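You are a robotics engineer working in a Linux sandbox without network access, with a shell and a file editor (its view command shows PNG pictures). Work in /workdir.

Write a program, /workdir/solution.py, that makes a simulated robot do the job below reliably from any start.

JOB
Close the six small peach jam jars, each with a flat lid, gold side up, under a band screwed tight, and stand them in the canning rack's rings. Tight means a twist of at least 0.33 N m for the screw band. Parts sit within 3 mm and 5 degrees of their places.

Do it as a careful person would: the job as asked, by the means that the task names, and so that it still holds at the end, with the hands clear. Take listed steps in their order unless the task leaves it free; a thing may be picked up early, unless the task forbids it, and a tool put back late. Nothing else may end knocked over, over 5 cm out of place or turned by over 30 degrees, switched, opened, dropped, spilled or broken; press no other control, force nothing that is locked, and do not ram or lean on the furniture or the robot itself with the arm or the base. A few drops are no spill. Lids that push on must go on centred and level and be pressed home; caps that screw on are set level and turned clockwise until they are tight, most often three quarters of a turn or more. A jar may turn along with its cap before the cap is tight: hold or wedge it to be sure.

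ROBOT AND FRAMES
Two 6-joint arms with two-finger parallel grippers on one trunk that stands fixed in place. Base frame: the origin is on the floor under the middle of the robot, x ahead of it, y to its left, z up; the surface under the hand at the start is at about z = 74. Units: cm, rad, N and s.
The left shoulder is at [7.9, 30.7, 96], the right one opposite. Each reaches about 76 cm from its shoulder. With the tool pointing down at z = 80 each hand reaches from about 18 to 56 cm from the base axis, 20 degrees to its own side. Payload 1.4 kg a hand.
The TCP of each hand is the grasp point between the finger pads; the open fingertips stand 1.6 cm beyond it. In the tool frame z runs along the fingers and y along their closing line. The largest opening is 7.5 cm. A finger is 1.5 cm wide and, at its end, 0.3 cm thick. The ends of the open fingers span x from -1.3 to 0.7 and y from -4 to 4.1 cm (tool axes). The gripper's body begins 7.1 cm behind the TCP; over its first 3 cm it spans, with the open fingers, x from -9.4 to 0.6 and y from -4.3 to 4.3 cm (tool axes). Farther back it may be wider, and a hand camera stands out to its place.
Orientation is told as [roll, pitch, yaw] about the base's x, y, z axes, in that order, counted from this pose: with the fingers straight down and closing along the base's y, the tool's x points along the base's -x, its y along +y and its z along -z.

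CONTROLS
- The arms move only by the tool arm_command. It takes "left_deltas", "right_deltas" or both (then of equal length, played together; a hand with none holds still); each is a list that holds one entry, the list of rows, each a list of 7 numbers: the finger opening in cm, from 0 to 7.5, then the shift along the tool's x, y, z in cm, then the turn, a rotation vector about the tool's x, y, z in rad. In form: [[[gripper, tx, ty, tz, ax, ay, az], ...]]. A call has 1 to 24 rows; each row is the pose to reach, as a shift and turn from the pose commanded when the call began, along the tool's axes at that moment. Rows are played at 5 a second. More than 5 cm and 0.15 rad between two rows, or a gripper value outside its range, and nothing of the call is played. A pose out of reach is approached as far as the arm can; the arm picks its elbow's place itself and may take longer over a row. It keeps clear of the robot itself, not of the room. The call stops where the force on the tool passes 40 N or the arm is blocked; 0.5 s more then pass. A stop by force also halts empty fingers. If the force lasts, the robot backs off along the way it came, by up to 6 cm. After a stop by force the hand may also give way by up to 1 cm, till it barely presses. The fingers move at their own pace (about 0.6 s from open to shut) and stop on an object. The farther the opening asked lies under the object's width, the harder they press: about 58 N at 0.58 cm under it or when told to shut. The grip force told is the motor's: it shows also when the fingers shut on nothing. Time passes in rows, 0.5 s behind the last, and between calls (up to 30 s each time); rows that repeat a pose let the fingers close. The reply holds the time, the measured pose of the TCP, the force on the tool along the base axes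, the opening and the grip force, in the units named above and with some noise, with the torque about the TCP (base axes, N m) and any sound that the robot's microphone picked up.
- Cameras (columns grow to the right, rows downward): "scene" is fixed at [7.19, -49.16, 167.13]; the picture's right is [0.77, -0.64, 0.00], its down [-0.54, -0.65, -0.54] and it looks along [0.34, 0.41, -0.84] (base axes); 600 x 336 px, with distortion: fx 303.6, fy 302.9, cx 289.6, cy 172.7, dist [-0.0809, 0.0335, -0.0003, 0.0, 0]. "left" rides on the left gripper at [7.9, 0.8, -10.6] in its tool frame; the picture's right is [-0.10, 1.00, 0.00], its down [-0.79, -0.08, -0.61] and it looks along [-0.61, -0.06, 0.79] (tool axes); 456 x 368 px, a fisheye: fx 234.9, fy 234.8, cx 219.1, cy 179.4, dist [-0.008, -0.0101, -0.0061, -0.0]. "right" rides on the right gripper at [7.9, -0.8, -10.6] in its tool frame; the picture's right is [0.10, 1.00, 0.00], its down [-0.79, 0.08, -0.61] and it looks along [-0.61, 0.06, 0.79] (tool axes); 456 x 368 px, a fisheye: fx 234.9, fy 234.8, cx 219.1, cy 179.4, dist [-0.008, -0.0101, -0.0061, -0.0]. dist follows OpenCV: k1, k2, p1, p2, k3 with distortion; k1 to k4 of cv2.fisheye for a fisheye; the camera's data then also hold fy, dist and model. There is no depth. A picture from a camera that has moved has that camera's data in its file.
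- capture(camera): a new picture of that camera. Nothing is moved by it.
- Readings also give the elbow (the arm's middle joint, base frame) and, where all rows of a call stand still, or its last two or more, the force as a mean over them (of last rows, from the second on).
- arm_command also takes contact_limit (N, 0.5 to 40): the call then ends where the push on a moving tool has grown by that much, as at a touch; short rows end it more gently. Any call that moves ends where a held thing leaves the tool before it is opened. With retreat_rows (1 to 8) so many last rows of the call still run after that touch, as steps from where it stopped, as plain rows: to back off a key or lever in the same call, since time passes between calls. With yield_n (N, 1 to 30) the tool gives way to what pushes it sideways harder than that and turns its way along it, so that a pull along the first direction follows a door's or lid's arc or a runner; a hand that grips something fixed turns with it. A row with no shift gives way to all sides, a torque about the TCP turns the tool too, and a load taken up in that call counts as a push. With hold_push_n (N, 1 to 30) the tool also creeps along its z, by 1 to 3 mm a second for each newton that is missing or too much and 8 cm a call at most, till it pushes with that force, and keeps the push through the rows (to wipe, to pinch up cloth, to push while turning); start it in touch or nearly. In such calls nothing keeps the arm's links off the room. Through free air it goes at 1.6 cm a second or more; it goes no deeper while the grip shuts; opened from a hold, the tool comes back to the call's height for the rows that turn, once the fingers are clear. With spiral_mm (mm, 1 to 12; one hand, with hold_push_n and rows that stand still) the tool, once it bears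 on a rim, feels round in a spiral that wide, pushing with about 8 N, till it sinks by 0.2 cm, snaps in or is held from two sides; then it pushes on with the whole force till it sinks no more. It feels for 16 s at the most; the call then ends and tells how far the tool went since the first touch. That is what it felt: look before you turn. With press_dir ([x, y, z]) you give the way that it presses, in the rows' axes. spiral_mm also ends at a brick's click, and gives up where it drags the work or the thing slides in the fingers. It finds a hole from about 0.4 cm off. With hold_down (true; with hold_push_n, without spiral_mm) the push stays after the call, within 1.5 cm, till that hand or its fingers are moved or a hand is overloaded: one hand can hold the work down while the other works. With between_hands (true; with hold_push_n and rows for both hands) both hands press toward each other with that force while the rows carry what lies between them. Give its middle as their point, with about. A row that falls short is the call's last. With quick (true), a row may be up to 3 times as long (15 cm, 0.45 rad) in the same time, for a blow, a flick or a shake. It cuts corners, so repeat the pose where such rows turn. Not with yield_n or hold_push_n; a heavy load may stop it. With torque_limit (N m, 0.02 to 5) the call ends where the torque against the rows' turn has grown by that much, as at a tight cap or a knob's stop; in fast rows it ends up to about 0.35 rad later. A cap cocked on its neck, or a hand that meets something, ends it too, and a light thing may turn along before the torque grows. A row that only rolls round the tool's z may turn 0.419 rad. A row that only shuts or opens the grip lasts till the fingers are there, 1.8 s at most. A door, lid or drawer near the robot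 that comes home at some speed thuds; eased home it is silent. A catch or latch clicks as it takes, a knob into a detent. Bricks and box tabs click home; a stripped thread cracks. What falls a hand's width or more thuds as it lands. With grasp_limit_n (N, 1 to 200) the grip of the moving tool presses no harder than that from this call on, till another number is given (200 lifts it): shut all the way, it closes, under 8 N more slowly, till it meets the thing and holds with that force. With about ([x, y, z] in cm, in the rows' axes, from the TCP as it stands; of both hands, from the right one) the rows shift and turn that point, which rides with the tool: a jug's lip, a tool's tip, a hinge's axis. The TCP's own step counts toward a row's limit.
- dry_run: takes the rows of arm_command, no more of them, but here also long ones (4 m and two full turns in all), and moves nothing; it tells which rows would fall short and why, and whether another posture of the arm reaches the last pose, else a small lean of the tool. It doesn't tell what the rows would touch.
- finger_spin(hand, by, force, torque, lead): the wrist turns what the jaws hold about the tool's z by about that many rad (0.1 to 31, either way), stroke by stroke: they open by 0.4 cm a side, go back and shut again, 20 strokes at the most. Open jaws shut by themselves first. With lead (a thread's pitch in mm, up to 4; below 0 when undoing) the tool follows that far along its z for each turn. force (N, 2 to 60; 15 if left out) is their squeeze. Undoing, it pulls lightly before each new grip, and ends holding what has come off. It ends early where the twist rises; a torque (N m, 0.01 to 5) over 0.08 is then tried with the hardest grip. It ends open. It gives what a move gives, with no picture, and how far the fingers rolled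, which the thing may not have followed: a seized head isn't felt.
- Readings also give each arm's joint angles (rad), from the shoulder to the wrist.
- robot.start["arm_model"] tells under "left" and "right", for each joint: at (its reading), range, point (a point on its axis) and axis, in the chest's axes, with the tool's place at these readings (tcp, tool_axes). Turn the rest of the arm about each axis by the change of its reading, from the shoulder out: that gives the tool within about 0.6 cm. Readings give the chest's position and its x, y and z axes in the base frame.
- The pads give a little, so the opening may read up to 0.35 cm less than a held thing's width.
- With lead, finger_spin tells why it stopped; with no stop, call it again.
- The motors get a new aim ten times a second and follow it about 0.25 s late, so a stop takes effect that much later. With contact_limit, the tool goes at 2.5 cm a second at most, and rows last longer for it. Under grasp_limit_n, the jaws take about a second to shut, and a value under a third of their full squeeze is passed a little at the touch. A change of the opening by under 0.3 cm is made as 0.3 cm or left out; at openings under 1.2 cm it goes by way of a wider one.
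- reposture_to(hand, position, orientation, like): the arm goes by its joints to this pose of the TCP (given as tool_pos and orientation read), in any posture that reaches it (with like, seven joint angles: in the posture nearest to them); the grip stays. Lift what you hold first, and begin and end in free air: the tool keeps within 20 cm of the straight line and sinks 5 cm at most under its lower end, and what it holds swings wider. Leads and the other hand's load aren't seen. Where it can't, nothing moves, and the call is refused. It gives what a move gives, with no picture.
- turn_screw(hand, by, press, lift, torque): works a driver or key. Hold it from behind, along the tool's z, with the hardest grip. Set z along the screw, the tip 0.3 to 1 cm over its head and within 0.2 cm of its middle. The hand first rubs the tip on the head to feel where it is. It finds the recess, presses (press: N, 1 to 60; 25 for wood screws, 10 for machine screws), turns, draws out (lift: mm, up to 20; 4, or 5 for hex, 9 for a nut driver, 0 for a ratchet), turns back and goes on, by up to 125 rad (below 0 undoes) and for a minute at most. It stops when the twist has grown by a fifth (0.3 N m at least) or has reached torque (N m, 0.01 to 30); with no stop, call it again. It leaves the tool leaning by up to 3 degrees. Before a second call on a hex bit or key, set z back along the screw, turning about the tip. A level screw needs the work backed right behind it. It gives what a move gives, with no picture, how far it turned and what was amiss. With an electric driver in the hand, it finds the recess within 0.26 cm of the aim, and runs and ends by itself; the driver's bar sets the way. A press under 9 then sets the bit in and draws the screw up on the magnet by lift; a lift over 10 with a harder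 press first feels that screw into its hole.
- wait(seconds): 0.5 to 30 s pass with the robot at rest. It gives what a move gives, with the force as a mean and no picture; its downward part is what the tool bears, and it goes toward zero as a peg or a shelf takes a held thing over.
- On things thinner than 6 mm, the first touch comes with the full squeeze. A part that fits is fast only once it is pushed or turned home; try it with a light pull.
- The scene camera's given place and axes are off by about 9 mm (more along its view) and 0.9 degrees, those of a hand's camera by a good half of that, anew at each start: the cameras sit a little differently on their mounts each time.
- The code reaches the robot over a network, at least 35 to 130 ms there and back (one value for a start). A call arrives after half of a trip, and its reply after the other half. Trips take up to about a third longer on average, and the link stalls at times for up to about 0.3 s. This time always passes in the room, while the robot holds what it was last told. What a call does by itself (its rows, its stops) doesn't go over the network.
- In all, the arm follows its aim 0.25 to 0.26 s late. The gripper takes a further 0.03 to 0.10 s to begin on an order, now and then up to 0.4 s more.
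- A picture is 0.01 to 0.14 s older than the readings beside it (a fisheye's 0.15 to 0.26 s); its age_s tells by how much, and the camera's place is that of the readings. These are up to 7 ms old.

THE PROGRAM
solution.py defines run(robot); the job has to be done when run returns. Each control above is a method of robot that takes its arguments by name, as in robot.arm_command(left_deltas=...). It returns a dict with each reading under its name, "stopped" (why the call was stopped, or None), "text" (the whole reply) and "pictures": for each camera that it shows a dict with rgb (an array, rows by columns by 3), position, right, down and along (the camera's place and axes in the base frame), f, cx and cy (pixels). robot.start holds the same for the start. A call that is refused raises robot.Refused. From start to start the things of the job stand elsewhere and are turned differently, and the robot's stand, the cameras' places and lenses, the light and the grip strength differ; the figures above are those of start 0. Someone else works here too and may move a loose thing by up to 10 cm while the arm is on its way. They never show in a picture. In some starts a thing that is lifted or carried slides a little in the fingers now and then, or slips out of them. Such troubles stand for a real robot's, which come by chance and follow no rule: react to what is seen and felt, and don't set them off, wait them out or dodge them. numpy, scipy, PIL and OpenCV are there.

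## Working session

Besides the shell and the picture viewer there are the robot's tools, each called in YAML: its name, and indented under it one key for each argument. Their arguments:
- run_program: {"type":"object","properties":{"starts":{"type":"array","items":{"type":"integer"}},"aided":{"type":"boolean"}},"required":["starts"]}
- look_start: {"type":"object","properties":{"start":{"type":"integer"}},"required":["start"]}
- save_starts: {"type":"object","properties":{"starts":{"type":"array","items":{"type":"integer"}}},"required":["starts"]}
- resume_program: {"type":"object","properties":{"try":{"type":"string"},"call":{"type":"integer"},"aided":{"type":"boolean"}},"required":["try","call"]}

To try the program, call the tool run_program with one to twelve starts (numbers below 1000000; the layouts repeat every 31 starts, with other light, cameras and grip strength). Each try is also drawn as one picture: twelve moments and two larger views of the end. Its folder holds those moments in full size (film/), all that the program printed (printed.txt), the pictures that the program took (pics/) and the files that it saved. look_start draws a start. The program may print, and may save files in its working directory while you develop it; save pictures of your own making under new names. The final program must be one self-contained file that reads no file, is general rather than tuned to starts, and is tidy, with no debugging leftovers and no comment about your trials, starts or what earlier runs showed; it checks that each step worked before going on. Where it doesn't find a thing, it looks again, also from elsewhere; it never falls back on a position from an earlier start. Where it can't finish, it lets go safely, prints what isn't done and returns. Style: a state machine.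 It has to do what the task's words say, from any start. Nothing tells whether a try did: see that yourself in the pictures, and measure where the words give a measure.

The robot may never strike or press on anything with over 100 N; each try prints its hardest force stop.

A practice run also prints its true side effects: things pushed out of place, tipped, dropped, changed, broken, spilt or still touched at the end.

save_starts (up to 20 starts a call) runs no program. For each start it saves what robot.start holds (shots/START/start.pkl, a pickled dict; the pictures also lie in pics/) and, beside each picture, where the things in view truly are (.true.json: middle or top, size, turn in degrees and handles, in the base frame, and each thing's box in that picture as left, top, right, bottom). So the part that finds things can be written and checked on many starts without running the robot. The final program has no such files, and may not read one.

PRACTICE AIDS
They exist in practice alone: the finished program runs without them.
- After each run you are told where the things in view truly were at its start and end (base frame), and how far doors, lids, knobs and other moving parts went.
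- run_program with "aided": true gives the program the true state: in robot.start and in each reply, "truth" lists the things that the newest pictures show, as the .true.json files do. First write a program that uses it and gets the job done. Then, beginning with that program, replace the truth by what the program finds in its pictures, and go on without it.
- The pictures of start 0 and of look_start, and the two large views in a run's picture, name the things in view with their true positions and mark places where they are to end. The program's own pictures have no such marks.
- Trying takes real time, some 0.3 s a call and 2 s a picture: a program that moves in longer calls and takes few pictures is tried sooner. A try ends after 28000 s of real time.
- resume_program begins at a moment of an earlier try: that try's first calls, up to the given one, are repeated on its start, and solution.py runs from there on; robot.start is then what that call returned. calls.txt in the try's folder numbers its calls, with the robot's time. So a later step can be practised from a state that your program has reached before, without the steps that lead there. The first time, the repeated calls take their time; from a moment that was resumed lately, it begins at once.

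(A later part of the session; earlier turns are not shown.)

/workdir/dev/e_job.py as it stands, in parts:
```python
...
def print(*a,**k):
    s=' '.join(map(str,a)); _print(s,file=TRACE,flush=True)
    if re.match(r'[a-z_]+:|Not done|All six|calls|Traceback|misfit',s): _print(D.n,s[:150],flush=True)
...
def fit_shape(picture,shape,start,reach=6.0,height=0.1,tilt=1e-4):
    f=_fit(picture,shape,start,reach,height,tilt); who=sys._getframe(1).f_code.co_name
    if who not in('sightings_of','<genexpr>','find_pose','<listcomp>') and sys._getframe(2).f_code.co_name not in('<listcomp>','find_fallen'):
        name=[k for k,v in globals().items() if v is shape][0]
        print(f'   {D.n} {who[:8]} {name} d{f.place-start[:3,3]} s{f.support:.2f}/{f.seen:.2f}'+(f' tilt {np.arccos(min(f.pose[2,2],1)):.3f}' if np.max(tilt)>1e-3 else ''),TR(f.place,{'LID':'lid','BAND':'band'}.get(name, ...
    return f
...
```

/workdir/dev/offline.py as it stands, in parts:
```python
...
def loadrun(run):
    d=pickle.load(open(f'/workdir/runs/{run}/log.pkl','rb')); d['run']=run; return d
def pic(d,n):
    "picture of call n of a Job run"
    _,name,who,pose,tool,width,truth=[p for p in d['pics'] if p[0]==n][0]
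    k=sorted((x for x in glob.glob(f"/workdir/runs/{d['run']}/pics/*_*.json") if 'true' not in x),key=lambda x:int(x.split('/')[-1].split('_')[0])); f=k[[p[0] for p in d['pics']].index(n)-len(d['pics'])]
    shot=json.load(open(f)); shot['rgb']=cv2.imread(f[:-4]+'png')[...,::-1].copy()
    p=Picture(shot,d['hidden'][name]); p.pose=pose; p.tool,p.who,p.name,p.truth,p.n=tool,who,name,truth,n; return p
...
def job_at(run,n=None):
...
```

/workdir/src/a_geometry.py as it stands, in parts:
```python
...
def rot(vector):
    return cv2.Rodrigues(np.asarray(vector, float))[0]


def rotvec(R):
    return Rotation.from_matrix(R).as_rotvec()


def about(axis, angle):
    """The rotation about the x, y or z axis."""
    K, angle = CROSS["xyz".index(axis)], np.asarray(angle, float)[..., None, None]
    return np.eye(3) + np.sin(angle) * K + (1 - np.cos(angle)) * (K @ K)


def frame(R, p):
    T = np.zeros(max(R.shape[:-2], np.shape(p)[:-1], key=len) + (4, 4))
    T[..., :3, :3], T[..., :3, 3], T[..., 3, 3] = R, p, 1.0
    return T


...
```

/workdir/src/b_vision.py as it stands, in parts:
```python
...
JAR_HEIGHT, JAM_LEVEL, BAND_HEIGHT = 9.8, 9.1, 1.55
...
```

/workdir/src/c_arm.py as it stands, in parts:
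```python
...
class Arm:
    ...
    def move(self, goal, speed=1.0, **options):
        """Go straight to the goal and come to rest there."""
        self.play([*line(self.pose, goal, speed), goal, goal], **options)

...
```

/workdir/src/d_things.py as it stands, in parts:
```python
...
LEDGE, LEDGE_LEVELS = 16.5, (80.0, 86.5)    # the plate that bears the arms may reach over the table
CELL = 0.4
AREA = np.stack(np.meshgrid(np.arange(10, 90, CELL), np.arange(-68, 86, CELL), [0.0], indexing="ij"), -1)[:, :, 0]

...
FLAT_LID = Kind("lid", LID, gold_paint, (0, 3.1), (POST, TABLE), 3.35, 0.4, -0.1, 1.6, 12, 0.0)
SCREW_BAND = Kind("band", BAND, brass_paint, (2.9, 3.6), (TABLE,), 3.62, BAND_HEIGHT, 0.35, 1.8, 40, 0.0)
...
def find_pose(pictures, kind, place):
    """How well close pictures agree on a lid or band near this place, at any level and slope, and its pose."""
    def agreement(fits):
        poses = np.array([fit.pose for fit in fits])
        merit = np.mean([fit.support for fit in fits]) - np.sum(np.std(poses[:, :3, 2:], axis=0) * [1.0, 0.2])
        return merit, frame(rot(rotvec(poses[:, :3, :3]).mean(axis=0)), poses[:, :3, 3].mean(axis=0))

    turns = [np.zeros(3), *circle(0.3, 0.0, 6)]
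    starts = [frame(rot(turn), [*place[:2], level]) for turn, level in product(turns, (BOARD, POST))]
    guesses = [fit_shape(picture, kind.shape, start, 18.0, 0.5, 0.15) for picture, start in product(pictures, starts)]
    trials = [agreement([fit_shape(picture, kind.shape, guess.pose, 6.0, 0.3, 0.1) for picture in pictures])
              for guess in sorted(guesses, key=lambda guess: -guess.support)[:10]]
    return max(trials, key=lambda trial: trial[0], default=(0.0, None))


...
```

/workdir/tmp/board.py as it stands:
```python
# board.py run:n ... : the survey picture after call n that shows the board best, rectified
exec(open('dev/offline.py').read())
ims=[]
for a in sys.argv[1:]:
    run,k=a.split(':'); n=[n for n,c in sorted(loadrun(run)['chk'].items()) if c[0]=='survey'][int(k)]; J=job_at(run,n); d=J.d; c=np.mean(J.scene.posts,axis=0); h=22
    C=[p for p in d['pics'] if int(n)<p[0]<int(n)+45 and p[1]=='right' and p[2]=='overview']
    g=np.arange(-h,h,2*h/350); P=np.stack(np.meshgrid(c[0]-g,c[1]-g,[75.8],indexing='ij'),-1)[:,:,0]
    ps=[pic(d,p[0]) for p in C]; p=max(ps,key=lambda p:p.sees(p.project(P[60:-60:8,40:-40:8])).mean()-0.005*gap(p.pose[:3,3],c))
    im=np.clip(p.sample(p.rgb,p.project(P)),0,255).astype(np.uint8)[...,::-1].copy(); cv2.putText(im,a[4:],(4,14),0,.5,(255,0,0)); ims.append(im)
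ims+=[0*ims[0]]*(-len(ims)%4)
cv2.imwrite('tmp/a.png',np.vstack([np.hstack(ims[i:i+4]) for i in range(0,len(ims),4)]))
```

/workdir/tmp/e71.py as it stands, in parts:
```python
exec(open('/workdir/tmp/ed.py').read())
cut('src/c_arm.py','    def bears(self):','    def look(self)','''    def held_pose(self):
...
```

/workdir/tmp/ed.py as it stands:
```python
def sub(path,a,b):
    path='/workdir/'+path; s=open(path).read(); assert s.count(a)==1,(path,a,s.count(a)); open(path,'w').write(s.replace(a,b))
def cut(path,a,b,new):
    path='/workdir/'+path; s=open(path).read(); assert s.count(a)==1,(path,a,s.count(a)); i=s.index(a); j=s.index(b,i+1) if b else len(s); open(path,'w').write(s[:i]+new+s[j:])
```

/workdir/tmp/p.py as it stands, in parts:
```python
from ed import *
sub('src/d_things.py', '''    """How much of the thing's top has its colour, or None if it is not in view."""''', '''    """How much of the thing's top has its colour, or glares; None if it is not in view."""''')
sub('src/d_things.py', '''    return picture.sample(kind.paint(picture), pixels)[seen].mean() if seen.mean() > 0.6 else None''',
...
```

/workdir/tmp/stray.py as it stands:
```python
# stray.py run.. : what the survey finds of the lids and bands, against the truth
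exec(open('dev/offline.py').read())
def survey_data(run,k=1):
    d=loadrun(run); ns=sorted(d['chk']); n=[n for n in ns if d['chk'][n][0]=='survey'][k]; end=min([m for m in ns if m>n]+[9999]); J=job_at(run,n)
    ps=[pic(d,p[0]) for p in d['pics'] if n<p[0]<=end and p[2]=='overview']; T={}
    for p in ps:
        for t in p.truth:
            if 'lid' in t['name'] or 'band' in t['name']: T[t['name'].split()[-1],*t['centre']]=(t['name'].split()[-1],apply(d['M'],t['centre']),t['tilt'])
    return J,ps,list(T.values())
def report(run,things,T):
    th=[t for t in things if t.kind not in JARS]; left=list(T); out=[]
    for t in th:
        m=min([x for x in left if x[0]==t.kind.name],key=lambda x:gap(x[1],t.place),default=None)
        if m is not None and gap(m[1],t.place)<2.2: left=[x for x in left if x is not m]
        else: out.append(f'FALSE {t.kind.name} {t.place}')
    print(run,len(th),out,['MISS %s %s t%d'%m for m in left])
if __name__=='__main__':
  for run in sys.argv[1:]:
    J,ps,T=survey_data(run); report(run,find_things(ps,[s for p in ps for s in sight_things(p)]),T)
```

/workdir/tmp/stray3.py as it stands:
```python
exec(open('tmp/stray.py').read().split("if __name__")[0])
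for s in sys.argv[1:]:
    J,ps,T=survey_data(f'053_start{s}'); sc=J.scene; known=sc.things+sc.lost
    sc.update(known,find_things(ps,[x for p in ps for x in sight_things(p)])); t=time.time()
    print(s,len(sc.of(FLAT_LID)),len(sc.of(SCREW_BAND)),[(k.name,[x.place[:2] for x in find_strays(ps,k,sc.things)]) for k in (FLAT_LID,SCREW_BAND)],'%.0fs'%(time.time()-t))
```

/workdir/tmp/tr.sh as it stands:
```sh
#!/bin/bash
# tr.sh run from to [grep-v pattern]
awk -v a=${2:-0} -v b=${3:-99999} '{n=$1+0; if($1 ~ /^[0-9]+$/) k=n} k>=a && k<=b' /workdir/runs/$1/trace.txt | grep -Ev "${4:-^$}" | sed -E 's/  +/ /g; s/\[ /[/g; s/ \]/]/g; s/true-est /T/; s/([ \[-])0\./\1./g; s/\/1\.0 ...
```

run_program:
  starts: [3,6,10,13,14,19,75,80]
  aided: true

```text
start 3: the program ran to its end; ended at 453 s after 234 calls; force stops 0; side effects: none; picture: runs/054_start3/film.png
truly, at the start (base frame, cm): canning rack middle [48.8, 8.7, 75.6], turned -90.0 degrees; small peach jam jar middle [52.1, 61.5, 78.9], turned -67.0 degrees; flat jam lid middle [50.9, -15.1, 76.0], turned 172.0 degrees; small peach jam jar middle [52.2, 45.7, 78.9], turned 146.0 degrees; flat jam lid middle [49.4, -25.0, 76.0], turned 172.0 degrees; small peach jam jar middle [52.0, 32.9, 78.9], turned 162.0 degrees; flat jam lid middle [48.0, -34.9, 76.0], turned 172.0 degrees; small peach jam jar middle [71.7, 49.2, 78.9], turned 66.0 degrees; flat jam lid middle [60.8, -16.5, 76.0], turned 172.0 degrees; small peach jam jar middle [63.1, 33.1, 78.9], turned 85.0 degrees; flat jam lid middle [59.3, -26.4, 76.0], turned 172.0 degrees; small peach jam jar middle [63.6, 20.6, 78.9], turned -172.0 degrees; flat jam lid middle [57.9, -36.3, 76.0], turned 172.0 degrees; screw band middle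 [31.5, 6.3, 74.8], turned 122.0 degrees; screw band middle [33.2, 25.6, 74.8], turned -111.0 degrees; screw band middle [31.7, -18.9, 74.8], turned 166.0 degrees
truly, at the end (base frame, cm): canning rack middle [48.8, 8.7, 75.6], turned -90.0 degrees; small peach jam jar middle [52.1, 61.5, 78.9], turned -67.0 degrees; flat jam lid middle [50.9, -15.1, 76.0], turned 172.0 degrees; small peach jam jar middle [52.2, 45.7, 78.9], turned 146.0 degrees; flat jam lid middle [49.4, -25.0, 76.0], turned 172.0 degrees; small peach jam jar middle [52.0, 32.9, 78.9], turned 162.0 degrees; flat jam lid middle [48.8, -34.7, 76.0], turned 165.0 degrees; small peach jam jar middle [71.7, 49.2, 78.9], turned 66.0 degrees; flat jam lid middle [60.8, -16.5, 76.0], turned 172.0 degrees; small peach jam jar middle [63.1, 33.1, 78.9], turned 85.0 degrees; flat jam lid middle [59.3, -26.4, 76.0], turned 172.0 degrees; small peach jam jar middle [63.6, 20.6, 78.9], turned -172.0 degrees; flat jam lid middle [54.7, -36.5, 76.1], turned 167.0 degrees; screw band middle [31.5, 6.3, 74.8], turned 122.0 degrees; screw band middle [33.2, 25.6, 74.8], turned -111.0 degrees; screw band middle [31.2, -16.3, 74.8], turned 154.0 degrees
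57 x: drop lid [ 51.5  -36.71  83.37]
73 x: drop band [36.8   5.34 80.26]
194 x: end [] 6 6
234 x: after True []
234 calls 234 setbacks 0 cpu 28

start 6: the program ran to its end; ended at 1480 s after 700 calls; force stops 0; side effects: none; picture: runs/054_start6/film.png
truly, at the start (base frame, cm): canning rack middle [42.0, 14.8, 75.6], turned -86.0 degrees; small peach jam jar middle [36.1, 66.4, 78.9], turned 125.0 degrees; flat jam lid middle [42.5, -8.8, 76.0], turned -179.0 degrees; small peach jam jar middle [20.1, 24.1, 78.9], turned 20.0 degrees; flat jam lid middle [42.7, -18.8, 76.0], turned -179.0 degrees; small peach jam jar middle [41.3, 42.2, 78.9], turned -162.0 degrees; flat jam lid middle [42.8, -28.8, 76.0], turned -179.0 degrees; small peach jam jar middle [58.6, 59.1, 78.9], turned -19.0 degrees; flat jam lid middle [52.5, -8.7, 76.0], turned -179.0 degrees; small peach jam jar middle [36.8, 53.1, 78.9], turned -113.0 degrees; flat jam lid middle [52.7, -18.7, 76.0], turned -179.0 degrees; small peach jam jar middle [25.4, 37.6, 78.9], turned -165.0 degrees; flat jam lid middle [52.8, -28.7, 76.0], turned -179.0 degrees; screw band middle [23.7, 8.8, 74.8], turned 179.0 degrees; screw band middle [52.5, 45.5, 74.8], turned 117.0 degrees; screw band middle [28.4, -23.6, 74.8], turned 9.0 degrees
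truly, at the end (base frame, cm): canning rack middle [42.0, 14.8, 75.6], turned -86.0 degrees; small peach jam jar middle [36.1, 66.4, 78.9], turned 125.0 degrees; flat jam lid middle [42.6, -8.9, 76.0], turned -179.0 degrees; small peach jam jar middle [20.1, 24.1, 78.9], turned 20.0 degrees; flat jam lid middle [42.7, -18.9, 76.0], turned -179.0 degrees; small peach jam jar middle [41.3, 42.2, 78.9], turned -162.0 degrees; flat jam lid middle [42.8, -28.9, 76.0], turned -179.0 degrees; small peach jam jar middle [58.6, 59.1, 78.9], turned -19.0 degrees; flat jam lid middle [52.5, -8.8, 76.0], turned -179.0 degrees; small peach jam jar middle [36.8, 53.1, 78.9], turned -113.0 degrees; small peach jam jar middle [25.4, 37.6, 78.9], turned -165.0 degrees; flat jam lid middle [53.9, -18.7, 76.4], turned 163.0 degrees; screw band middle [23.7, 8.8, 74.8], turned 179.0 degrees; screw band middle [52.5, 45.5, 74.8], turned 117.0 degrees; screw band middle [30.8, -14.9, 75.8], turned 94.0 degrees; screw band middle [22.9, 52.1, 74.8], turned 77.0 degrees
59 x: drop lid [ 53.5  -21.57  80.97]
74 x: drop band [ 38.96 -15.9   82.88]
225 x: shift the right hand does not hold the lid
336 x: shift the right hand does not hold the lid
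448 x: shift the right hand does not hold the lid
560 x: shift the right hand does not hold the lid
664 x: shift the right hand does not hold the lid
700 calls 700 setbacks 5 cpu 125

start 10: the program ran to its end; ended at 528 s after 287 calls; force stops 0; side effects: none; picture: runs/054_start10/film.png
truly, at the start (base frame, cm): canning rack middle [43.4, 9.0, 75.6], turned -1.0 degrees; small peach jam jar middle [46.5, 52.9, 78.9], turned -151.0 degrees; flat jam lid middle [44.4, -18.7, 76.0], turned 167.0 degrees; small peach jam jar middle [42.9, 37.3, 78.9], turned -178.0 degrees; flat jam lid middle [42.1, -28.4, 76.0], turned 167.0 degrees; small peach jam jar middle [46.3, 27.1, 78.9], turned 88.0 degrees; flat jam lid middle [39.9, -38.2, 76.0], turned 167.0 degrees; small peach jam jar middle [65.9, 47.4, 78.9], turned -37.0 degrees; flat jam lid middle [54.1, -20.9, 76.0], turned 167.0 degrees; small peach jam jar middle [52.5, 39.9, 78.9], turned 180.0 degrees; flat jam lid middle [51.9, -30.6, 76.0], turned 167.0 degrees; small peach jam jar middle [62.9, 28.5, 78.9], turned -150.0 degrees; flat jam lid middle [49.7, -40.4, 76.0], turned 167.0 degrees; screw band middle [27.4, -8.0, 74.8], turned 34.0 degrees; screw band middle [33.3, 24.0, 74.8], turned -175.0 degrees; screw band middle [48.2, -7.7, 74.8], turned 157.0 degrees
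truly, at the end (base frame, cm): canning rack middle [43.4, 9.0, 75.6], turned -1.0 degrees; small peach jam jar middle [46.5, 52.9, 78.9], turned -151.0 degrees; flat jam lid middle [44.2, -19.0, 76.0], turned 172.0 degrees; small peach jam jar middle [42.9, 37.3, 78.9], turned -178.0 degrees; flat jam lid middle [42.0, -28.2, 76.0], turned -169.0 degrees; small peach jam jar middle [46.3, 27.1, 78.9], turned 88.0 degrees; flat jam lid middle [39.9, -38.2, 76.0], turned 167.0 degrees; small peach jam jar middle [65.9, 47.4, 78.9], turned -37.0 degrees; flat jam lid middle [54.1, -20.9, 76.0], turned 167.0 degrees; small peach jam jar middle [52.5, 39.9, 78.9], turned 180.0 degrees; flat jam lid middle [52.2, -30.6, 76.0], turned 170.0 degrees; small peach jam jar middle [62.9, 28.5, 78.9], turned -150.0 degrees; flat jam lid middle [49.7, -40.4, 76.0], turned 167.0 degrees; screw band middle [27.4, -8.0, 74.8], turned 34.0 degrees; screw band middle [33.3, 24.0, 74.8], turned -175.0 degrees; screw band middle [48.2, -7.7, 74.8], turned 157.0 degrees
57 x: drop lid [ 48.55 -29.02  83.59]
75 x: drop band [ 39.31 -15.76  79.4 ]
248 x: end [] 6 6
287 x: after True []
287 calls 287 setbacks 0 cpu 34

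start 13: the program ran to its end; ended at 422 s after 216 calls; force stops 0; side effects: none; picture: runs/054_start13/film.png
truly, at the start (base frame, cm): canning rack middle [33.8, 11.2, 75.6], turned 178.0 degrees; small peach jam jar middle [31.3, 55.8, 78.9], turned -106.0 degrees; flat jam lid middle [33.5, -7.5, 76.0], turned 180.0 degrees; small peach jam jar middle [19.6, 27.1, 78.9], turned 100.0 degrees; flat jam lid middle [33.5, -17.5, 76.0], turned 180.0 degrees; small peach jam jar middle [43.3, 46.8, 78.9], turned 3.0 degrees; flat jam lid middle [33.5, -27.5, 76.0], turned 180.0 degrees; small peach jam jar middle [51.4, 61.3, 78.9], turned -115.0 degrees; flat jam lid middle [43.5, -7.5, 76.0], turned 180.0 degrees; small peach jam jar middle [45.3, 30.8, 78.9], turned 112.0 degrees; flat jam lid middle [43.5, -17.5, 76.0], turned 180.0 degrees; small peach jam jar middle [54.3, 42.0, 78.9], turned -170.0 degrees; flat jam lid middle [43.5, -27.5, 76.0], turned 180.0 degrees; screw band middle [53.2, -16.6, 74.8], turned -12.0 degrees; screw band middle [29.4, 38.0, 74.8], turned -18.0 degrees; screw band middle [23.8, -17.8, 74.8], turned -24.0 degrees
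truly, at the end (base frame, cm): canning rack middle [33.8, 11.2, 75.6], turned 178.0 degrees; small peach jam jar middle [31.3, 55.8, 78.9], turned -106.0 degrees; flat jam lid middle [32.6, -11.0, 76.1], turned 174.0 degrees; small peach jam jar middle [19.6, 27.1, 78.9], turned 100.0 degrees; flat jam lid middle [33.5, -17.1, 76.0], turned -178.0 degrees; small peach jam jar middle [43.3, 46.8, 78.9], turned 3.0 degrees; flat jam lid middle [33.5, -27.5, 76.0], turned -180.0 degrees; small peach jam jar middle [51.4, 61.3, 78.9], turned -115.0 degrees; flat jam lid middle [43.5, -7.5, 76.0], turned -180.0 degrees; small peach jam jar middle [45.3, 30.8, 78.9], turned 112.0 degrees; flat jam lid middle [43.5, -17.5, 76.0], turned -180.0 degrees; small peach jam jar middle [54.3, 42.0, 78.9], turned -170.0 degrees; flat jam lid middle [43.5, -27.5, 76.0], turned -180.0 degrees; screw band middle [53.2, -16.6, 74.8], turned -12.0 degrees; screw band middle [29.4, 38.0, 74.8], turned -18.0 degrees; screw band middle [23.8, -17.8, 74.8], turned -24.0 degrees
52 x: drop lid [ 34.99 -11.22  81.88]
67 x: drop band [ 50.15 -19.79  82.03]
150 x: flat stray [ 54.84 -27.38  76.45] True False
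150 x: end [('lid', array([ 54.84, -27.38,  76.45]), True)] 7 5
216 x: after True [('band', array([ 55.49, -27.49,  74.  ]))]
216 calls 216 setbacks 0 cpu 25

start 14: the program ran to its end; ended at 579 s after 302 calls; force stops 0; side effects: none; picture: runs/054_start14/film.png
truly, at the start (base frame, cm): canning rack middle [40.6, 19.8, 75.6], turned -89.0 degrees; small peach jam jar middle [33.9, 70.8, 78.9], turned 120.0 degrees; flat jam lid middle [32.8, -3.2, 76.0], turned 175.0 degrees; small peach jam jar middle [39.4, 58.9, 78.9], turned 133.0 degrees; flat jam lid middle [31.9, -13.2, 76.0], turned 175.0 degrees; small peach jam jar middle [33.2, 47.1, 78.9], turned -179.0 degrees; flat jam lid middle [31.1, -23.2, 76.0], turned 175.0 degrees; small peach jam jar middle [49.6, 65.7, 78.9], turned 10.0 degrees; flat jam lid middle [42.8, -4.1, 76.0], turned 175.0 degrees; small peach jam jar middle [63.0, 49.8, 78.9], turned -132.0 degrees; flat jam lid middle [41.9, -14.1, 76.0], turned 175.0 degrees; small peach jam jar middle [49.3, 43.7, 78.9], turned -177.0 degrees; flat jam lid middle [41.0, -24.0, 76.0], turned 175.0 degrees; screw band middle [19.5, -22.1, 74.8], turned -7.0 degrees; screw band middle [23.2, 47.6, 74.8], turned 98.0 degrees; screw band middle [59.2, -8.5, 74.8], turned -36.0 degrees
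truly, at the end (base frame, cm): canning rack middle [40.6, 19.8, 75.6], turned -89.0 degrees; small peach jam jar middle [33.9, 70.8, 78.9], turned 120.0 degrees; flat jam lid middle [32.8, -3.2, 76.0], turned 175.0 degrees; small peach jam jar middle [39.4, 58.9, 78.9], turned 133.0 degrees; flat jam lid middle [31.9, -13.2, 76.0], turned 175.0 degrees; small peach jam jar middle [33.2, 47.1, 78.9], turned -179.0 degrees; flat jam lid middle [30.9, -23.1, 76.0], turned -173.0 degrees; small peach jam jar middle [49.6, 65.7, 78.9], turned 10.0 degrees; flat jam lid middle [42.8, -4.1, 76.0], turned 175.0 degrees; small peach jam jar middle [63.0, 49.8, 78.9], turned -132.0 degrees; flat jam lid middle [41.9, -14.1, 76.0], turned 175.0 degrees; small peach jam jar middle [49.3, 43.7, 78.9], turned -177.0 degrees; flat jam lid middle [39.9, -24.1, 76.0], turned 175.0 degrees; screw band middle [23.2, 47.6, 74.8], turned 98.0 degrees; screw band middle [59.2, -8.5, 74.8], turned -36.0 degrees; screw band middle [22.4, 34.7, 74.8], turned -97.0 degrees
59 x: drop lid [ 35.97 -23.23  80.24]
74 x: drop band [ 33.56 -27.74  82.26]
204 x: shift the lid is not where it was
263 x: flat stray [ 39.32 -34.45  76.46] True False
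263 x: end [('lid', array([ 39.32, -34.45,  76.46]), True)] 7 5
302 x: after True [('band', array([ 40.06, -34.52,  74.  ]))]
302 calls 302 setbacks 1 cpu 44

start 19: the program ran to its end; ended at 465 s after 252 calls; force stops 0; side effects: none; picture: runs/054_start19/film.png
truly, at the start (base frame, cm): canning rack middle [44.1, -2.1, 75.6], turned 179.0 degrees; small peach jam jar middle [50.7, 34.9, 78.9], turned 179.0 degrees; flat jam lid middle [55.5, -25.9, 76.0], turned -180.0 degrees; small peach jam jar middle [67.5, 27.9, 78.9], turned 145.0 degrees; flat jam lid middle [55.6, -35.9, 76.0], turned -180.0 degrees; small peach jam jar middle [47.3, 14.2, 78.9], turned -160.0 degrees; flat jam lid middle [55.6, -45.9, 76.0], turned -180.0 degrees; small peach jam jar middle [77.9, 36.0, 78.9], turned 86.0 degrees; flat jam lid middle [65.5, -25.9, 76.0], turned -180.0 degrees; small peach jam jar middle [56.7, 46.8, 78.9], turned 103.0 degrees; flat jam lid middle [65.6, -35.9, 76.0], turned -180.0 degrees; small peach jam jar middle [32.9, 29.5, 78.9], turned 11.0 degrees; flat jam lid middle [65.6, -45.9, 76.0], turned -180.0 degrees; screw band middle [36.8, -19.4, 74.8], turned -7.0 degrees; screw band middle [34.1, 16.5, 74.8], turned 24.0 degrees; screw band middle [35.8, -38.5, 74.8], turned 171.0 degrees
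truly, at the end (base frame, cm): canning rack middle [44.1, -2.1, 75.6], turned 179.0 degrees; small peach jam jar middle [50.7, 34.9, 78.9], turned 179.0 degrees; flat jam lid middle [55.5, -25.9, 76.0], turned -180.0 degrees; small peach jam jar middle [67.5, 27.9, 78.9], turned 145.0 degrees; flat jam lid middle [55.6, -35.9, 76.0], turned -178.0 degrees; small peach jam jar middle [47.3, 14.2, 78.9], turned -160.0 degrees; flat jam lid middle [55.6, -45.9, 76.0], turned -180.0 degrees; small peach jam jar middle [77.9, 36.0, 78.9], turned 86.0 degrees; flat jam lid middle [65.5, -25.9, 76.0], turned -180.0 degrees; small peach jam jar middle [56.7, 46.8, 78.9], turned 103.0 degrees; flat jam lid middle [65.6, -35.9, 76.0], turned -180.0 degrees; small peach jam jar middle [32.9, 29.5, 78.9], turned 11.0 degrees; flat jam lid middle [65.6, -45.9, 76.0], turned -180.0 degrees; screw band middle [36.8, -19.4, 74.8], turned -7.0 degrees; screw band middle [34.1, 16.5, 74.8], turned 24.0 degrees; screw band middle [31.9, -32.9, 74.8], turned 178.0 degrees
57 x: drop lid [ 48.88 -34.46  79.96]
75 x: drop band [ 40.15 -51.93  82.13]
191 x: flat stray [ 48.51 -34.27  74.  ] False True
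213 x: end [] 6 6
252 x: after True []
252 calls 252 setbacks 0 cpu 27

start 75: the program ran to its end; ended at 455 s after 238 calls; force stops 0; side effects: none; picture: runs/054_start75/film.png
truly, at the start (base frame, cm): canning rack middle [33.8, 11.2, 75.6], turned 178.0 degrees; small peach jam jar middle [31.3, 55.8, 78.9], turned -106.0 degrees; flat jam lid middle [33.5, -7.5, 76.0], turned 180.0 degrees; small peach jam jar middle [19.6, 27.1, 78.9], turned 100.0 degrees; flat jam lid middle [33.5, -17.5, 76.0], turned 180.0 degrees; small peach jam jar middle [43.3, 46.8, 78.9], turned 3.0 degrees; flat jam lid middle [33.5, -27.5, 76.0], turned 180.0 degrees; small peach jam jar middle [51.4, 61.3, 78.9], turned -115.0 degrees; flat jam lid middle [43.5, -7.5, 76.0], turned 180.0 degrees; small peach jam jar middle [45.3, 30.8, 78.9], turned 112.0 degrees; flat jam lid middle [43.5, -17.5, 76.0], turned 180.0 degrees; small peach jam jar middle [54.3, 42.0, 78.9], turned -170.0 degrees; flat jam lid middle [43.5, -27.5, 76.0], turned 180.0 degrees; screw band middle [53.2, -16.6, 74.8], turned -12.0 degrees; screw band middle [29.4, 38.0, 74.8], turned -18.0 degrees; screw band middle [23.8, -17.8, 74.8], turned -24.0 degrees
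truly, at the end (base frame, cm): canning rack middle [33.8, 11.2, 75.6], turned 178.0 degrees; small peach jam jar middle [31.3, 55.8, 78.9], turned -106.0 degrees; flat jam lid middle [33.5, -7.5, 76.0], turned -180.0 degrees; small peach jam jar middle [19.6, 27.1, 78.9], turned 100.0 degrees; flat jam lid middle [33.5, -17.5, 76.0], turned -180.0 degrees; small peach jam jar middle [43.3, 46.8, 78.9], turned 3.0 degrees; flat jam lid middle [33.4, -27.2, 76.0], turned -179.0 degrees; small peach jam jar middle [51.4, 61.3, 78.9], turned -115.0 degrees; flat jam lid middle [43.5, -7.5, 76.0], turned -180.0 degrees; small peach jam jar middle [45.3, 30.8, 78.9], turned 112.0 degrees; flat jam lid middle [43.5, -17.5, 76.0], turned -180.0 degrees; small peach jam jar middle [54.3, 42.0, 78.9], turned -170.0 degrees; flat jam lid middle [43.5, -27.5, 76.0], turned -180.0 degrees; screw band middle [53.2, -16.6, 74.8], turned -12.0 degrees; screw band middle [29.4, 38.0, 74.8], turned -18.0 degrees; screw band middle [23.8, -17.8, 74.8], turned -24.0 degrees
52 x: drop lid [ 38.55 -25.1   80.17]
69 x: drop band [ 52.44 -12.39  83.12]
174 x: end [] 7 5
238 x: after True [('band', array([57.64, -6.77, 74.  ]))]
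238 calls 238 setbacks 0 cpu 25

start 80: the program ran to its end; ended at 468 s after 239 calls; force stops 0; side effects: none; picture: runs/054_start80/film.png
truly, at the start (base frame, cm): canning rack middle [40.3, 13.6, 75.6], turned -90.0 degrees; small peach jam jar middle [31.9, 64.7, 78.9], turned 119.0 degrees; flat jam lid middle [33.1, -13.2, 76.0], turned -171.0 degrees; small peach jam jar middle [22.2, 47.0, 78.9], turned -147.0 degrees; flat jam lid middle [34.6, -23.1, 76.0], turned -171.0 degrees; small peach jam jar middle [33.7, 39.7, 78.9], turned -167.0 degrees; flat jam lid middle [36.2, -33.0, 76.0], turned -171.0 degrees; small peach jam jar middle [49.7, 56.4, 78.9], turned 2.0 degrees; flat jam lid middle [43.0, -11.7, 76.0], turned -171.0 degrees; small peach jam jar middle [62.3, 44.8, 78.9], turned -121.0 degrees; flat jam lid middle [44.5, -21.6, 76.0], turned -171.0 degrees; small peach jam jar middle [48.3, 39.0, 78.9], turned -164.0 degrees; flat jam lid middle [46.1, -31.5, 76.0], turned -171.0 degrees; screw band middle [20.1, 1.8, 74.8], turned -95.0 degrees; screw band middle [21.1, 35.4, 74.8], turned -170.0 degrees; screw band middle [23.2, -16.3, 74.8], turned 101.0 degrees
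truly, at the end (base frame, cm): canning rack middle [40.3, 13.6, 75.6], turned -90.0 degrees; small peach jam jar middle [31.9, 64.7, 78.9], turned 119.0 degrees; flat jam lid middle [28.7, -15.2, 75.8], turned -168.0 degrees; small peach jam jar middle [22.2, 47.0, 78.9], turned -147.0 degrees; flat jam lid middle [34.3, -22.7, 76.0], turned -171.0 degrees; small peach jam jar middle [33.7, 39.7, 78.9], turned -167.0 degrees; flat jam lid middle [36.2, -33.0, 76.0], turned -171.0 degrees; small peach jam jar middle [49.7, 56.4, 78.9], turned 2.0 degrees; flat jam lid middle [43.0, -11.7, 76.0], turned -171.0 degrees; small peach jam jar middle [62.3, 44.8, 78.9], turned -121.0 degrees; flat jam lid middle [44.5, -21.6, 76.0], turned -171.0 degrees; small peach jam jar middle [48.3, 39.0, 78.9], turned -164.0 degrees; flat jam lid middle [46.1, -31.5, 76.0], turned -171.0 degrees; screw band middle [20.1, 1.8, 74.8], turned -95.0 degrees; screw band middle [21.1, 35.4, 74.8], turned -170.0 degrees; screw band middle [23.2, -16.3, 74.8], turned 101.0 degrees
55 x: drop lid [ 29.12 -15.27  84.61]
70 x: drop band [ 31.22 -18.3   80.66]
163 x: end [] 6 6
239 x: after True [('band', array([ 30.96, -17.78,  75.8 ]))]
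239 calls 239 setbacks 0 cpu 33
```

```bash
cd /workdir
for s in 3 6 10 13 14 19 75 80; do echo "== $s"; tmp/tr.sh 054_start$s 45 340 | grep -E "POSE|x:|SHIFT" | grep -v "x: drop" | grep -Ev " m\.[34]" | sed "s/'//g; s/ n3//" | cut -c1-120; done; python3 tmp/board.py 054_start3:1 054_start6:1 054_start10:1 054_start13:1 054_start14:1 054_start19:1 054_start75:1 054_start80:1
```

```text
== 3
 163 POSE lid from [54.13 -37.02 75.8] m0.84 [54.18 -37.01 76.26] tilt 2 true [53.95 -37.14 76.1] 2
 163 POSE band from [54.13 -37.02 75.8] m0.34 [55.14 -36.67 74.59] tilt 14 
 170 POSE lid from [35.95 5.31 75.8] m0.67 [36.1 4.98 76.88] tilt 9 
 170 POSE band from [35.95 5.31 75.8] m0.82 [36.26 4.74 75.88] tilt 9 true [36.19 4.99 75.9] 10
170 SHIFT left band [36.14 4.76 75.11] lean .45 .25 > [30.64 -16.87 74.] .0
x: end [] 6 6
x: after True []
== 6
 163 POSE lid from [54.12 -23.08 75.8] m0.79 [54.49 -23.19 75.75] tilt 14 true [54.82 -23.09 75.6] 14
 169 POSE lid from [29.92 -11.8 75.8] m0.75 [29.68 -12.55 77.37] tilt 20 
 169 POSE band from [29.92 -11.8 75.8] m0.46 [30.04 -11.96 75.86] tilt 21 true [30.16 -12.14 75.9] 159
 175 POSE lid from [28.18 -5.99 75.8] m0.39 [27.94 -9.06 75.11] tilt 12 
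 182 POSE lid from [28.18 -5.99 75.8] m0.61 [27.27 -8.8 76.31] tilt 14 
 182 POSE band from [28.18 -5.99 75.8] m0.38 [27.83 -9.53 75.29] tilt 12 
182 SHIFT right lid [54.47 -23.15 75.56] lean .45 .25 > [52.58 -18.3 75.8] .0
213 SHIFT right lid [29.64 -12.49 77.18] lean .15 .0 > [52.81 -28.24 75.8] .0
x: shift the right hand does not hold the lid
 314 POSE lid from [30.18 -12.63 75.8] m0.81 [29.9 -13.47 77.31] tilt 17 
 314 POSE band from [30.18 -12.63 75.8] m0.42 [30.24 -12.79 75.33] tilt 30 true [30.37 -13.14 75.8] 163
 327 POSE lid from [28.03 -5.34 75.8] m0.36 [27.06 -8.62 76.14] tilt 12 
 327 POSE band from [28.03 -5.34 75.8] m0.32 [27.58 -8.86 76.52] tilt 12 
327 SHIFT right lid [29.87 -13.42 77.12] lean .15 .0 > [52.81 -28.24 75.8] .0
x: shift the right hand does not hold the lid
== 10
 164 POSE lid from [46.41 -27.25 75.8] m0.76 [46.55 -27.23 75.81] tilt 11 true [46.71 -27.14 75.5] 12
 170 POSE lid from [49.33 -29.65 75.8] m0.56 [49.03 -29.73 76.26] tilt 19 true [49.23 -29.52 75.9] 20
 176 POSE lid from [40.83 -16.54 75.8] m0.64 [40.44 -16.25 77.08] tilt 22 
 176 POSE band from [40.83 -16.54 75.8] m0.78 [40.75 -16.28 76.21] tilt 24 
176 SHIFT right lid [46.57 -27.26 75.61] lean .15 -.5 > [41.29 -28.32 75.8] .0
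201 SHIFT right lid [49.08 -29.78 76.07] lean .15 .0 > [51.16 -30.6 75.8] .0
226 SHIFT right band [41. -16.46 75.5] lean .00 .0 > [27.9 -21.86 74.] .0
x: end [] 6 6
x: after True []
== 13
 144 POSE lid from [34.74 -11.2 75.8] m0.78 [34.79 -11.08 75.96] tilt 2 true [34.4 -11.09 76.1] 2
 150 POSE lid from [55.44 -27.48 74.] m0.80 [54.84 -27.38 76.65] tilt 0 
 150 POSE band from [55.44 -27.48 74.] m0.51 [55.66 -27.32 74.89] tilt 1 
x: flat stray [54.84 -27.38 76.45] True False
x: end [(lid, array([54.84, -27.38, 76.45]), True)] 7 5
x: after True [(band, array([55.49, -27.49, 74.]))]
== 14
 163 POSE lid from [35.59 -22.59 75.8] m0.64 [35.89 -22.8 75.83] tilt 12 true [36.23 -22.73 75.7] 15
 163 POSE band from [35.59 -22.59 75.8] m0.40 [36.09 -23.04 75.35] tilt 22 
 169 POSE lid from [40.01 -34.5 74.] m0.75 [39.33 -34.45 76.68] tilt 1 
 169 POSE band from [40.01 -34.5 74.] m0.47 [40.09 -34.37 74.93] tilt 0 
 175 POSE lid from [39.69 -24.08 75.8] m0.54 [39.4 -24.08 76.41] tilt 11 true [39.75 -23.98 76.2] 15
175 SHIFT right lid [35.93 -22.81 75.64] lean .15 -.25 > [30.45 -23.11 75.8] .0
198 SHIFT right lid [39.44 -24.09 76.22] lean .00 .0 > [40.46 -23.96 75.8] .0
x: shift the lid is not where it was
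 251 POSE lid from [30.34 -23.08 75.8] m0.85 [30.4 -23.11 76.03] tilt 1 true [30.73 -23.1 76.] 0
 251 POSE band from [30.34 -23.08 75.8] m0.33 [30.33 -23.4 75.5] tilt 14 
 257 POSE lid from [39.45 -24.06 75.8] m0.82 [39.41 -24.11 76.06] tilt 1 true [39.75 -23.98 76.] 0
 263 POSE lid from [40.05 -34.45 74.] m0.77 [39.32 -34.45 76.66] tilt 1 
 263 POSE band from [40.05 -34.45 74.] m0.49 [40.1 -34.38 74.83] tilt 2 
x: flat stray [39.32 -34.45 76.46] True False
x: end [(lid, array([39.32, -34.45, 76.46]), True)] 7 5
x: after True [(band, array([40.06, -34.52, 74.]))]
== 19
 164 POSE lid from [48.52 -34.33 74.] m0.86 [48.51 -34.26 74.28] tilt 1 true [48.33 -34.25 74.2] 0
 170 POSE lid from [40.31 -51.53 75.8] m0.83 [40.37 -51.81 77.28] tilt 15 
 170 POSE band from [40.31 -51.53 75.8] m0.87 [40.74 -52. 75.87] tilt 14 true [40.59 -51.78 75.7] 15
170 SHIFT right band [40.56 -51.93 75.12] lean .15 .0 > [31.98 -32.97 74.] .0
x: flat stray [48.51 -34.27 74.] False True
191 SHIFT right lid [48.51 -34.27 74.] lean .45 .0 > [55.68 -35.84 75.8] .0
x: end [] 6 6
x: after True []
== 75
 144 POSE lid from [38.46 -24.94 75.8] m0.88 [38.77 -25.02 75.53] tilt 12 true [38.25 -24.9 75.5] 12
 144 POSE band from [38.46 -24.94 75.8] m0.35 [38.51 -24.98 74.95] tilt 14 
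 150 POSE lid from [57.73 -6.75 74.] m0.67 [56.84 -6.81 76.28] tilt 0 
 150 POSE band from [57.73 -6.75 74.] m0.50 [57.7 -6.24 74.78] tilt 1 
150 SHIFT right lid [38.74 -25.05 75.33] lean .15 .0 > [35.71 -27.66 75.8] .0
x: end [] 7 5
x: after True [(band, array([57.64, -6.77, 74.]))]
== 80
 157 POSE lid from [29.05 -15.33 75.8] m0.76 [29.13 -15.4 75.79] tilt 1 true [29.06 -15.39 75.8] 1
 163 POSE lid from [30.96 -17.77 75.8] m0.60 [31.5 -17.4 76.44] tilt 8 
 163 POSE band from [30.96 -17.77 75.8] m0.72 [31. -17.76 76.86] tilt 3 
x: end [] 6 6
x: after True [(band, array([30.96, -17.78, 75.8]))]
```

View /workdir/tmp/a.png

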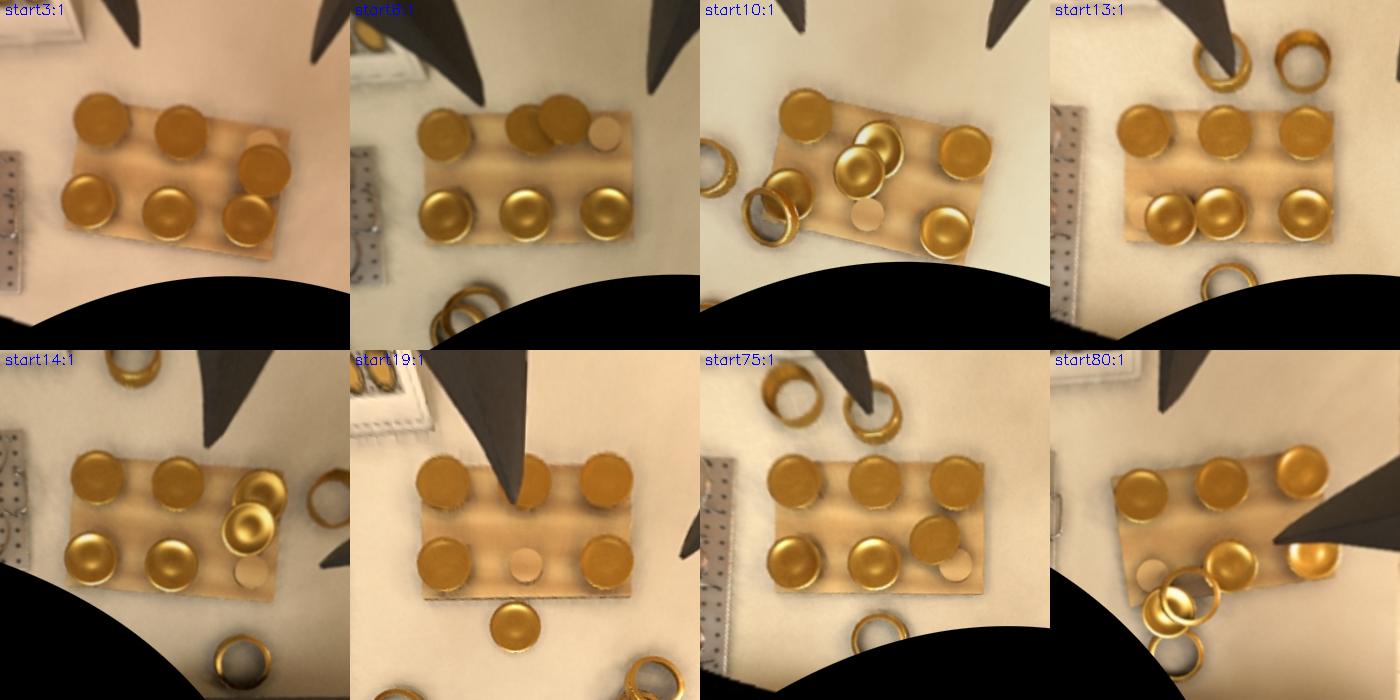

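```bash
cd /workdir; python3 - <<'E'
exec(open('tmp/ed.py').read())
D='src/d_things.py'
sub(D,"return merit, frame(rot(rotvec(poses[:, :3, :3]).mean(axis=0)), poses[:, :3, 3].mean(axis=0))",
      "return merit, frame(Rotation.from_matrix(poses[:, :3, :3]).mean().as_matrix(), poses[:, :3, 3].mean(axis=0))")
sub(D,"""    guesses = [fit_shape(picture, kind.shape, start, 18.0""","""    starts += [start @ OVERTURNED for start in starts if kind is SCREW_BAND]
    guesses = [fit_shape(picture, kind.shape, start, 18.0""")
sub(D,"""CELL = 0.4
""","""OVERTURNED = frame(about("x", np.pi), BAND_HEIGHT * Z)      # a band upside down in its place
CELL = 0.4
""")
E
cat > tmp/stray5.py <<'E'
exec(open('dev/offline.py').read())
for run in sys.argv[1:]:
    d=loadrun(run); ns=sorted(d['chk']); o=[]
    for n,m in list(zip(ns,ns[1:]+[9999])):
        if d['chk'][n][0]=='examine' and n<300:
            K=job_at(run,n); P=[pic(d,p[0]) for p in d['pics'] if n<p[0]<=m and p[2]=='close_views'][:3]; t=time.time()
            R=[find_pose(P,k,K.move.place) for k in (FLAT_LID,SCREW_BAND)]
            o.append(f"{n}: {R[0][0]:.2f} {R[1][0]:.2f}"+(f" t{np.degrees(np.arccos(R[1][1][2,2])):.0f} z{R[1][1][2,3]:.1f}" if R[1][0]>0.45 else ''))
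    print(run,' | '.join(o),'%.0fs'%(time.time()-t))
E
python3 tmp/stray5.py 054_start{3,6,10,13} 053_start{5,75} > tmp/o1 2>&1 & python3 tmp/stray5.py 054_start{14,19,75,80} 053_start0 > tmp/o2 2>&1; wait; cat tmp/o1 tmp/o2 | cut -c1-220
```

```text
054_start3 157: 0.84 0.34 | 163: 0.67 0.82 t9 z75.1 19s
054_start6 157: 0.79 0.27 | 163: 0.75 0.67 t162 z76.4 | 169: 0.39 0.18 19s
054_start10 158: 0.76 0.29 | 164: 0.56 0.28 | 170: 0.64 0.78 t24 z75.5 20s
054_start13 138: 0.78 0.27 | 144: 0.80 0.88 t179 z75.6 21s
053_start5 131: 0.74 0.37 | 137: 0.57 0.26 | 143: 0.62 0.86 t8 z75.0 24s
053_start75 36: 0.89 0.37 | 42: 0.84 0.40 | 186: 0.75 0.34 | 192: 0.83 0.38 | 198: 0.66 0.87 t15 z74.8 10s
054_start14 157: 0.64 0.40 | 163: 0.75 0.87 t179 z75.6 | 169: 0.54 0.27 | 245: 0.85 0.33 | 251: 0.82 0.28 | 257: 0.77 0.89 t179 z75.6 19s
054_start19 158: 0.86 0.28 | 164: 0.83 0.87 t14 z75.1 20s
054_start75 138: 0.88 0.35 | 144: 0.67 0.83 t179 z75.6 21s
054_start80 151: 0.76 0.29 | 157: 0.60 0.72 t3 z76.1 23s
053_start0 202: 0.83 0.33 | 208: 0.54 0.36 23s
```

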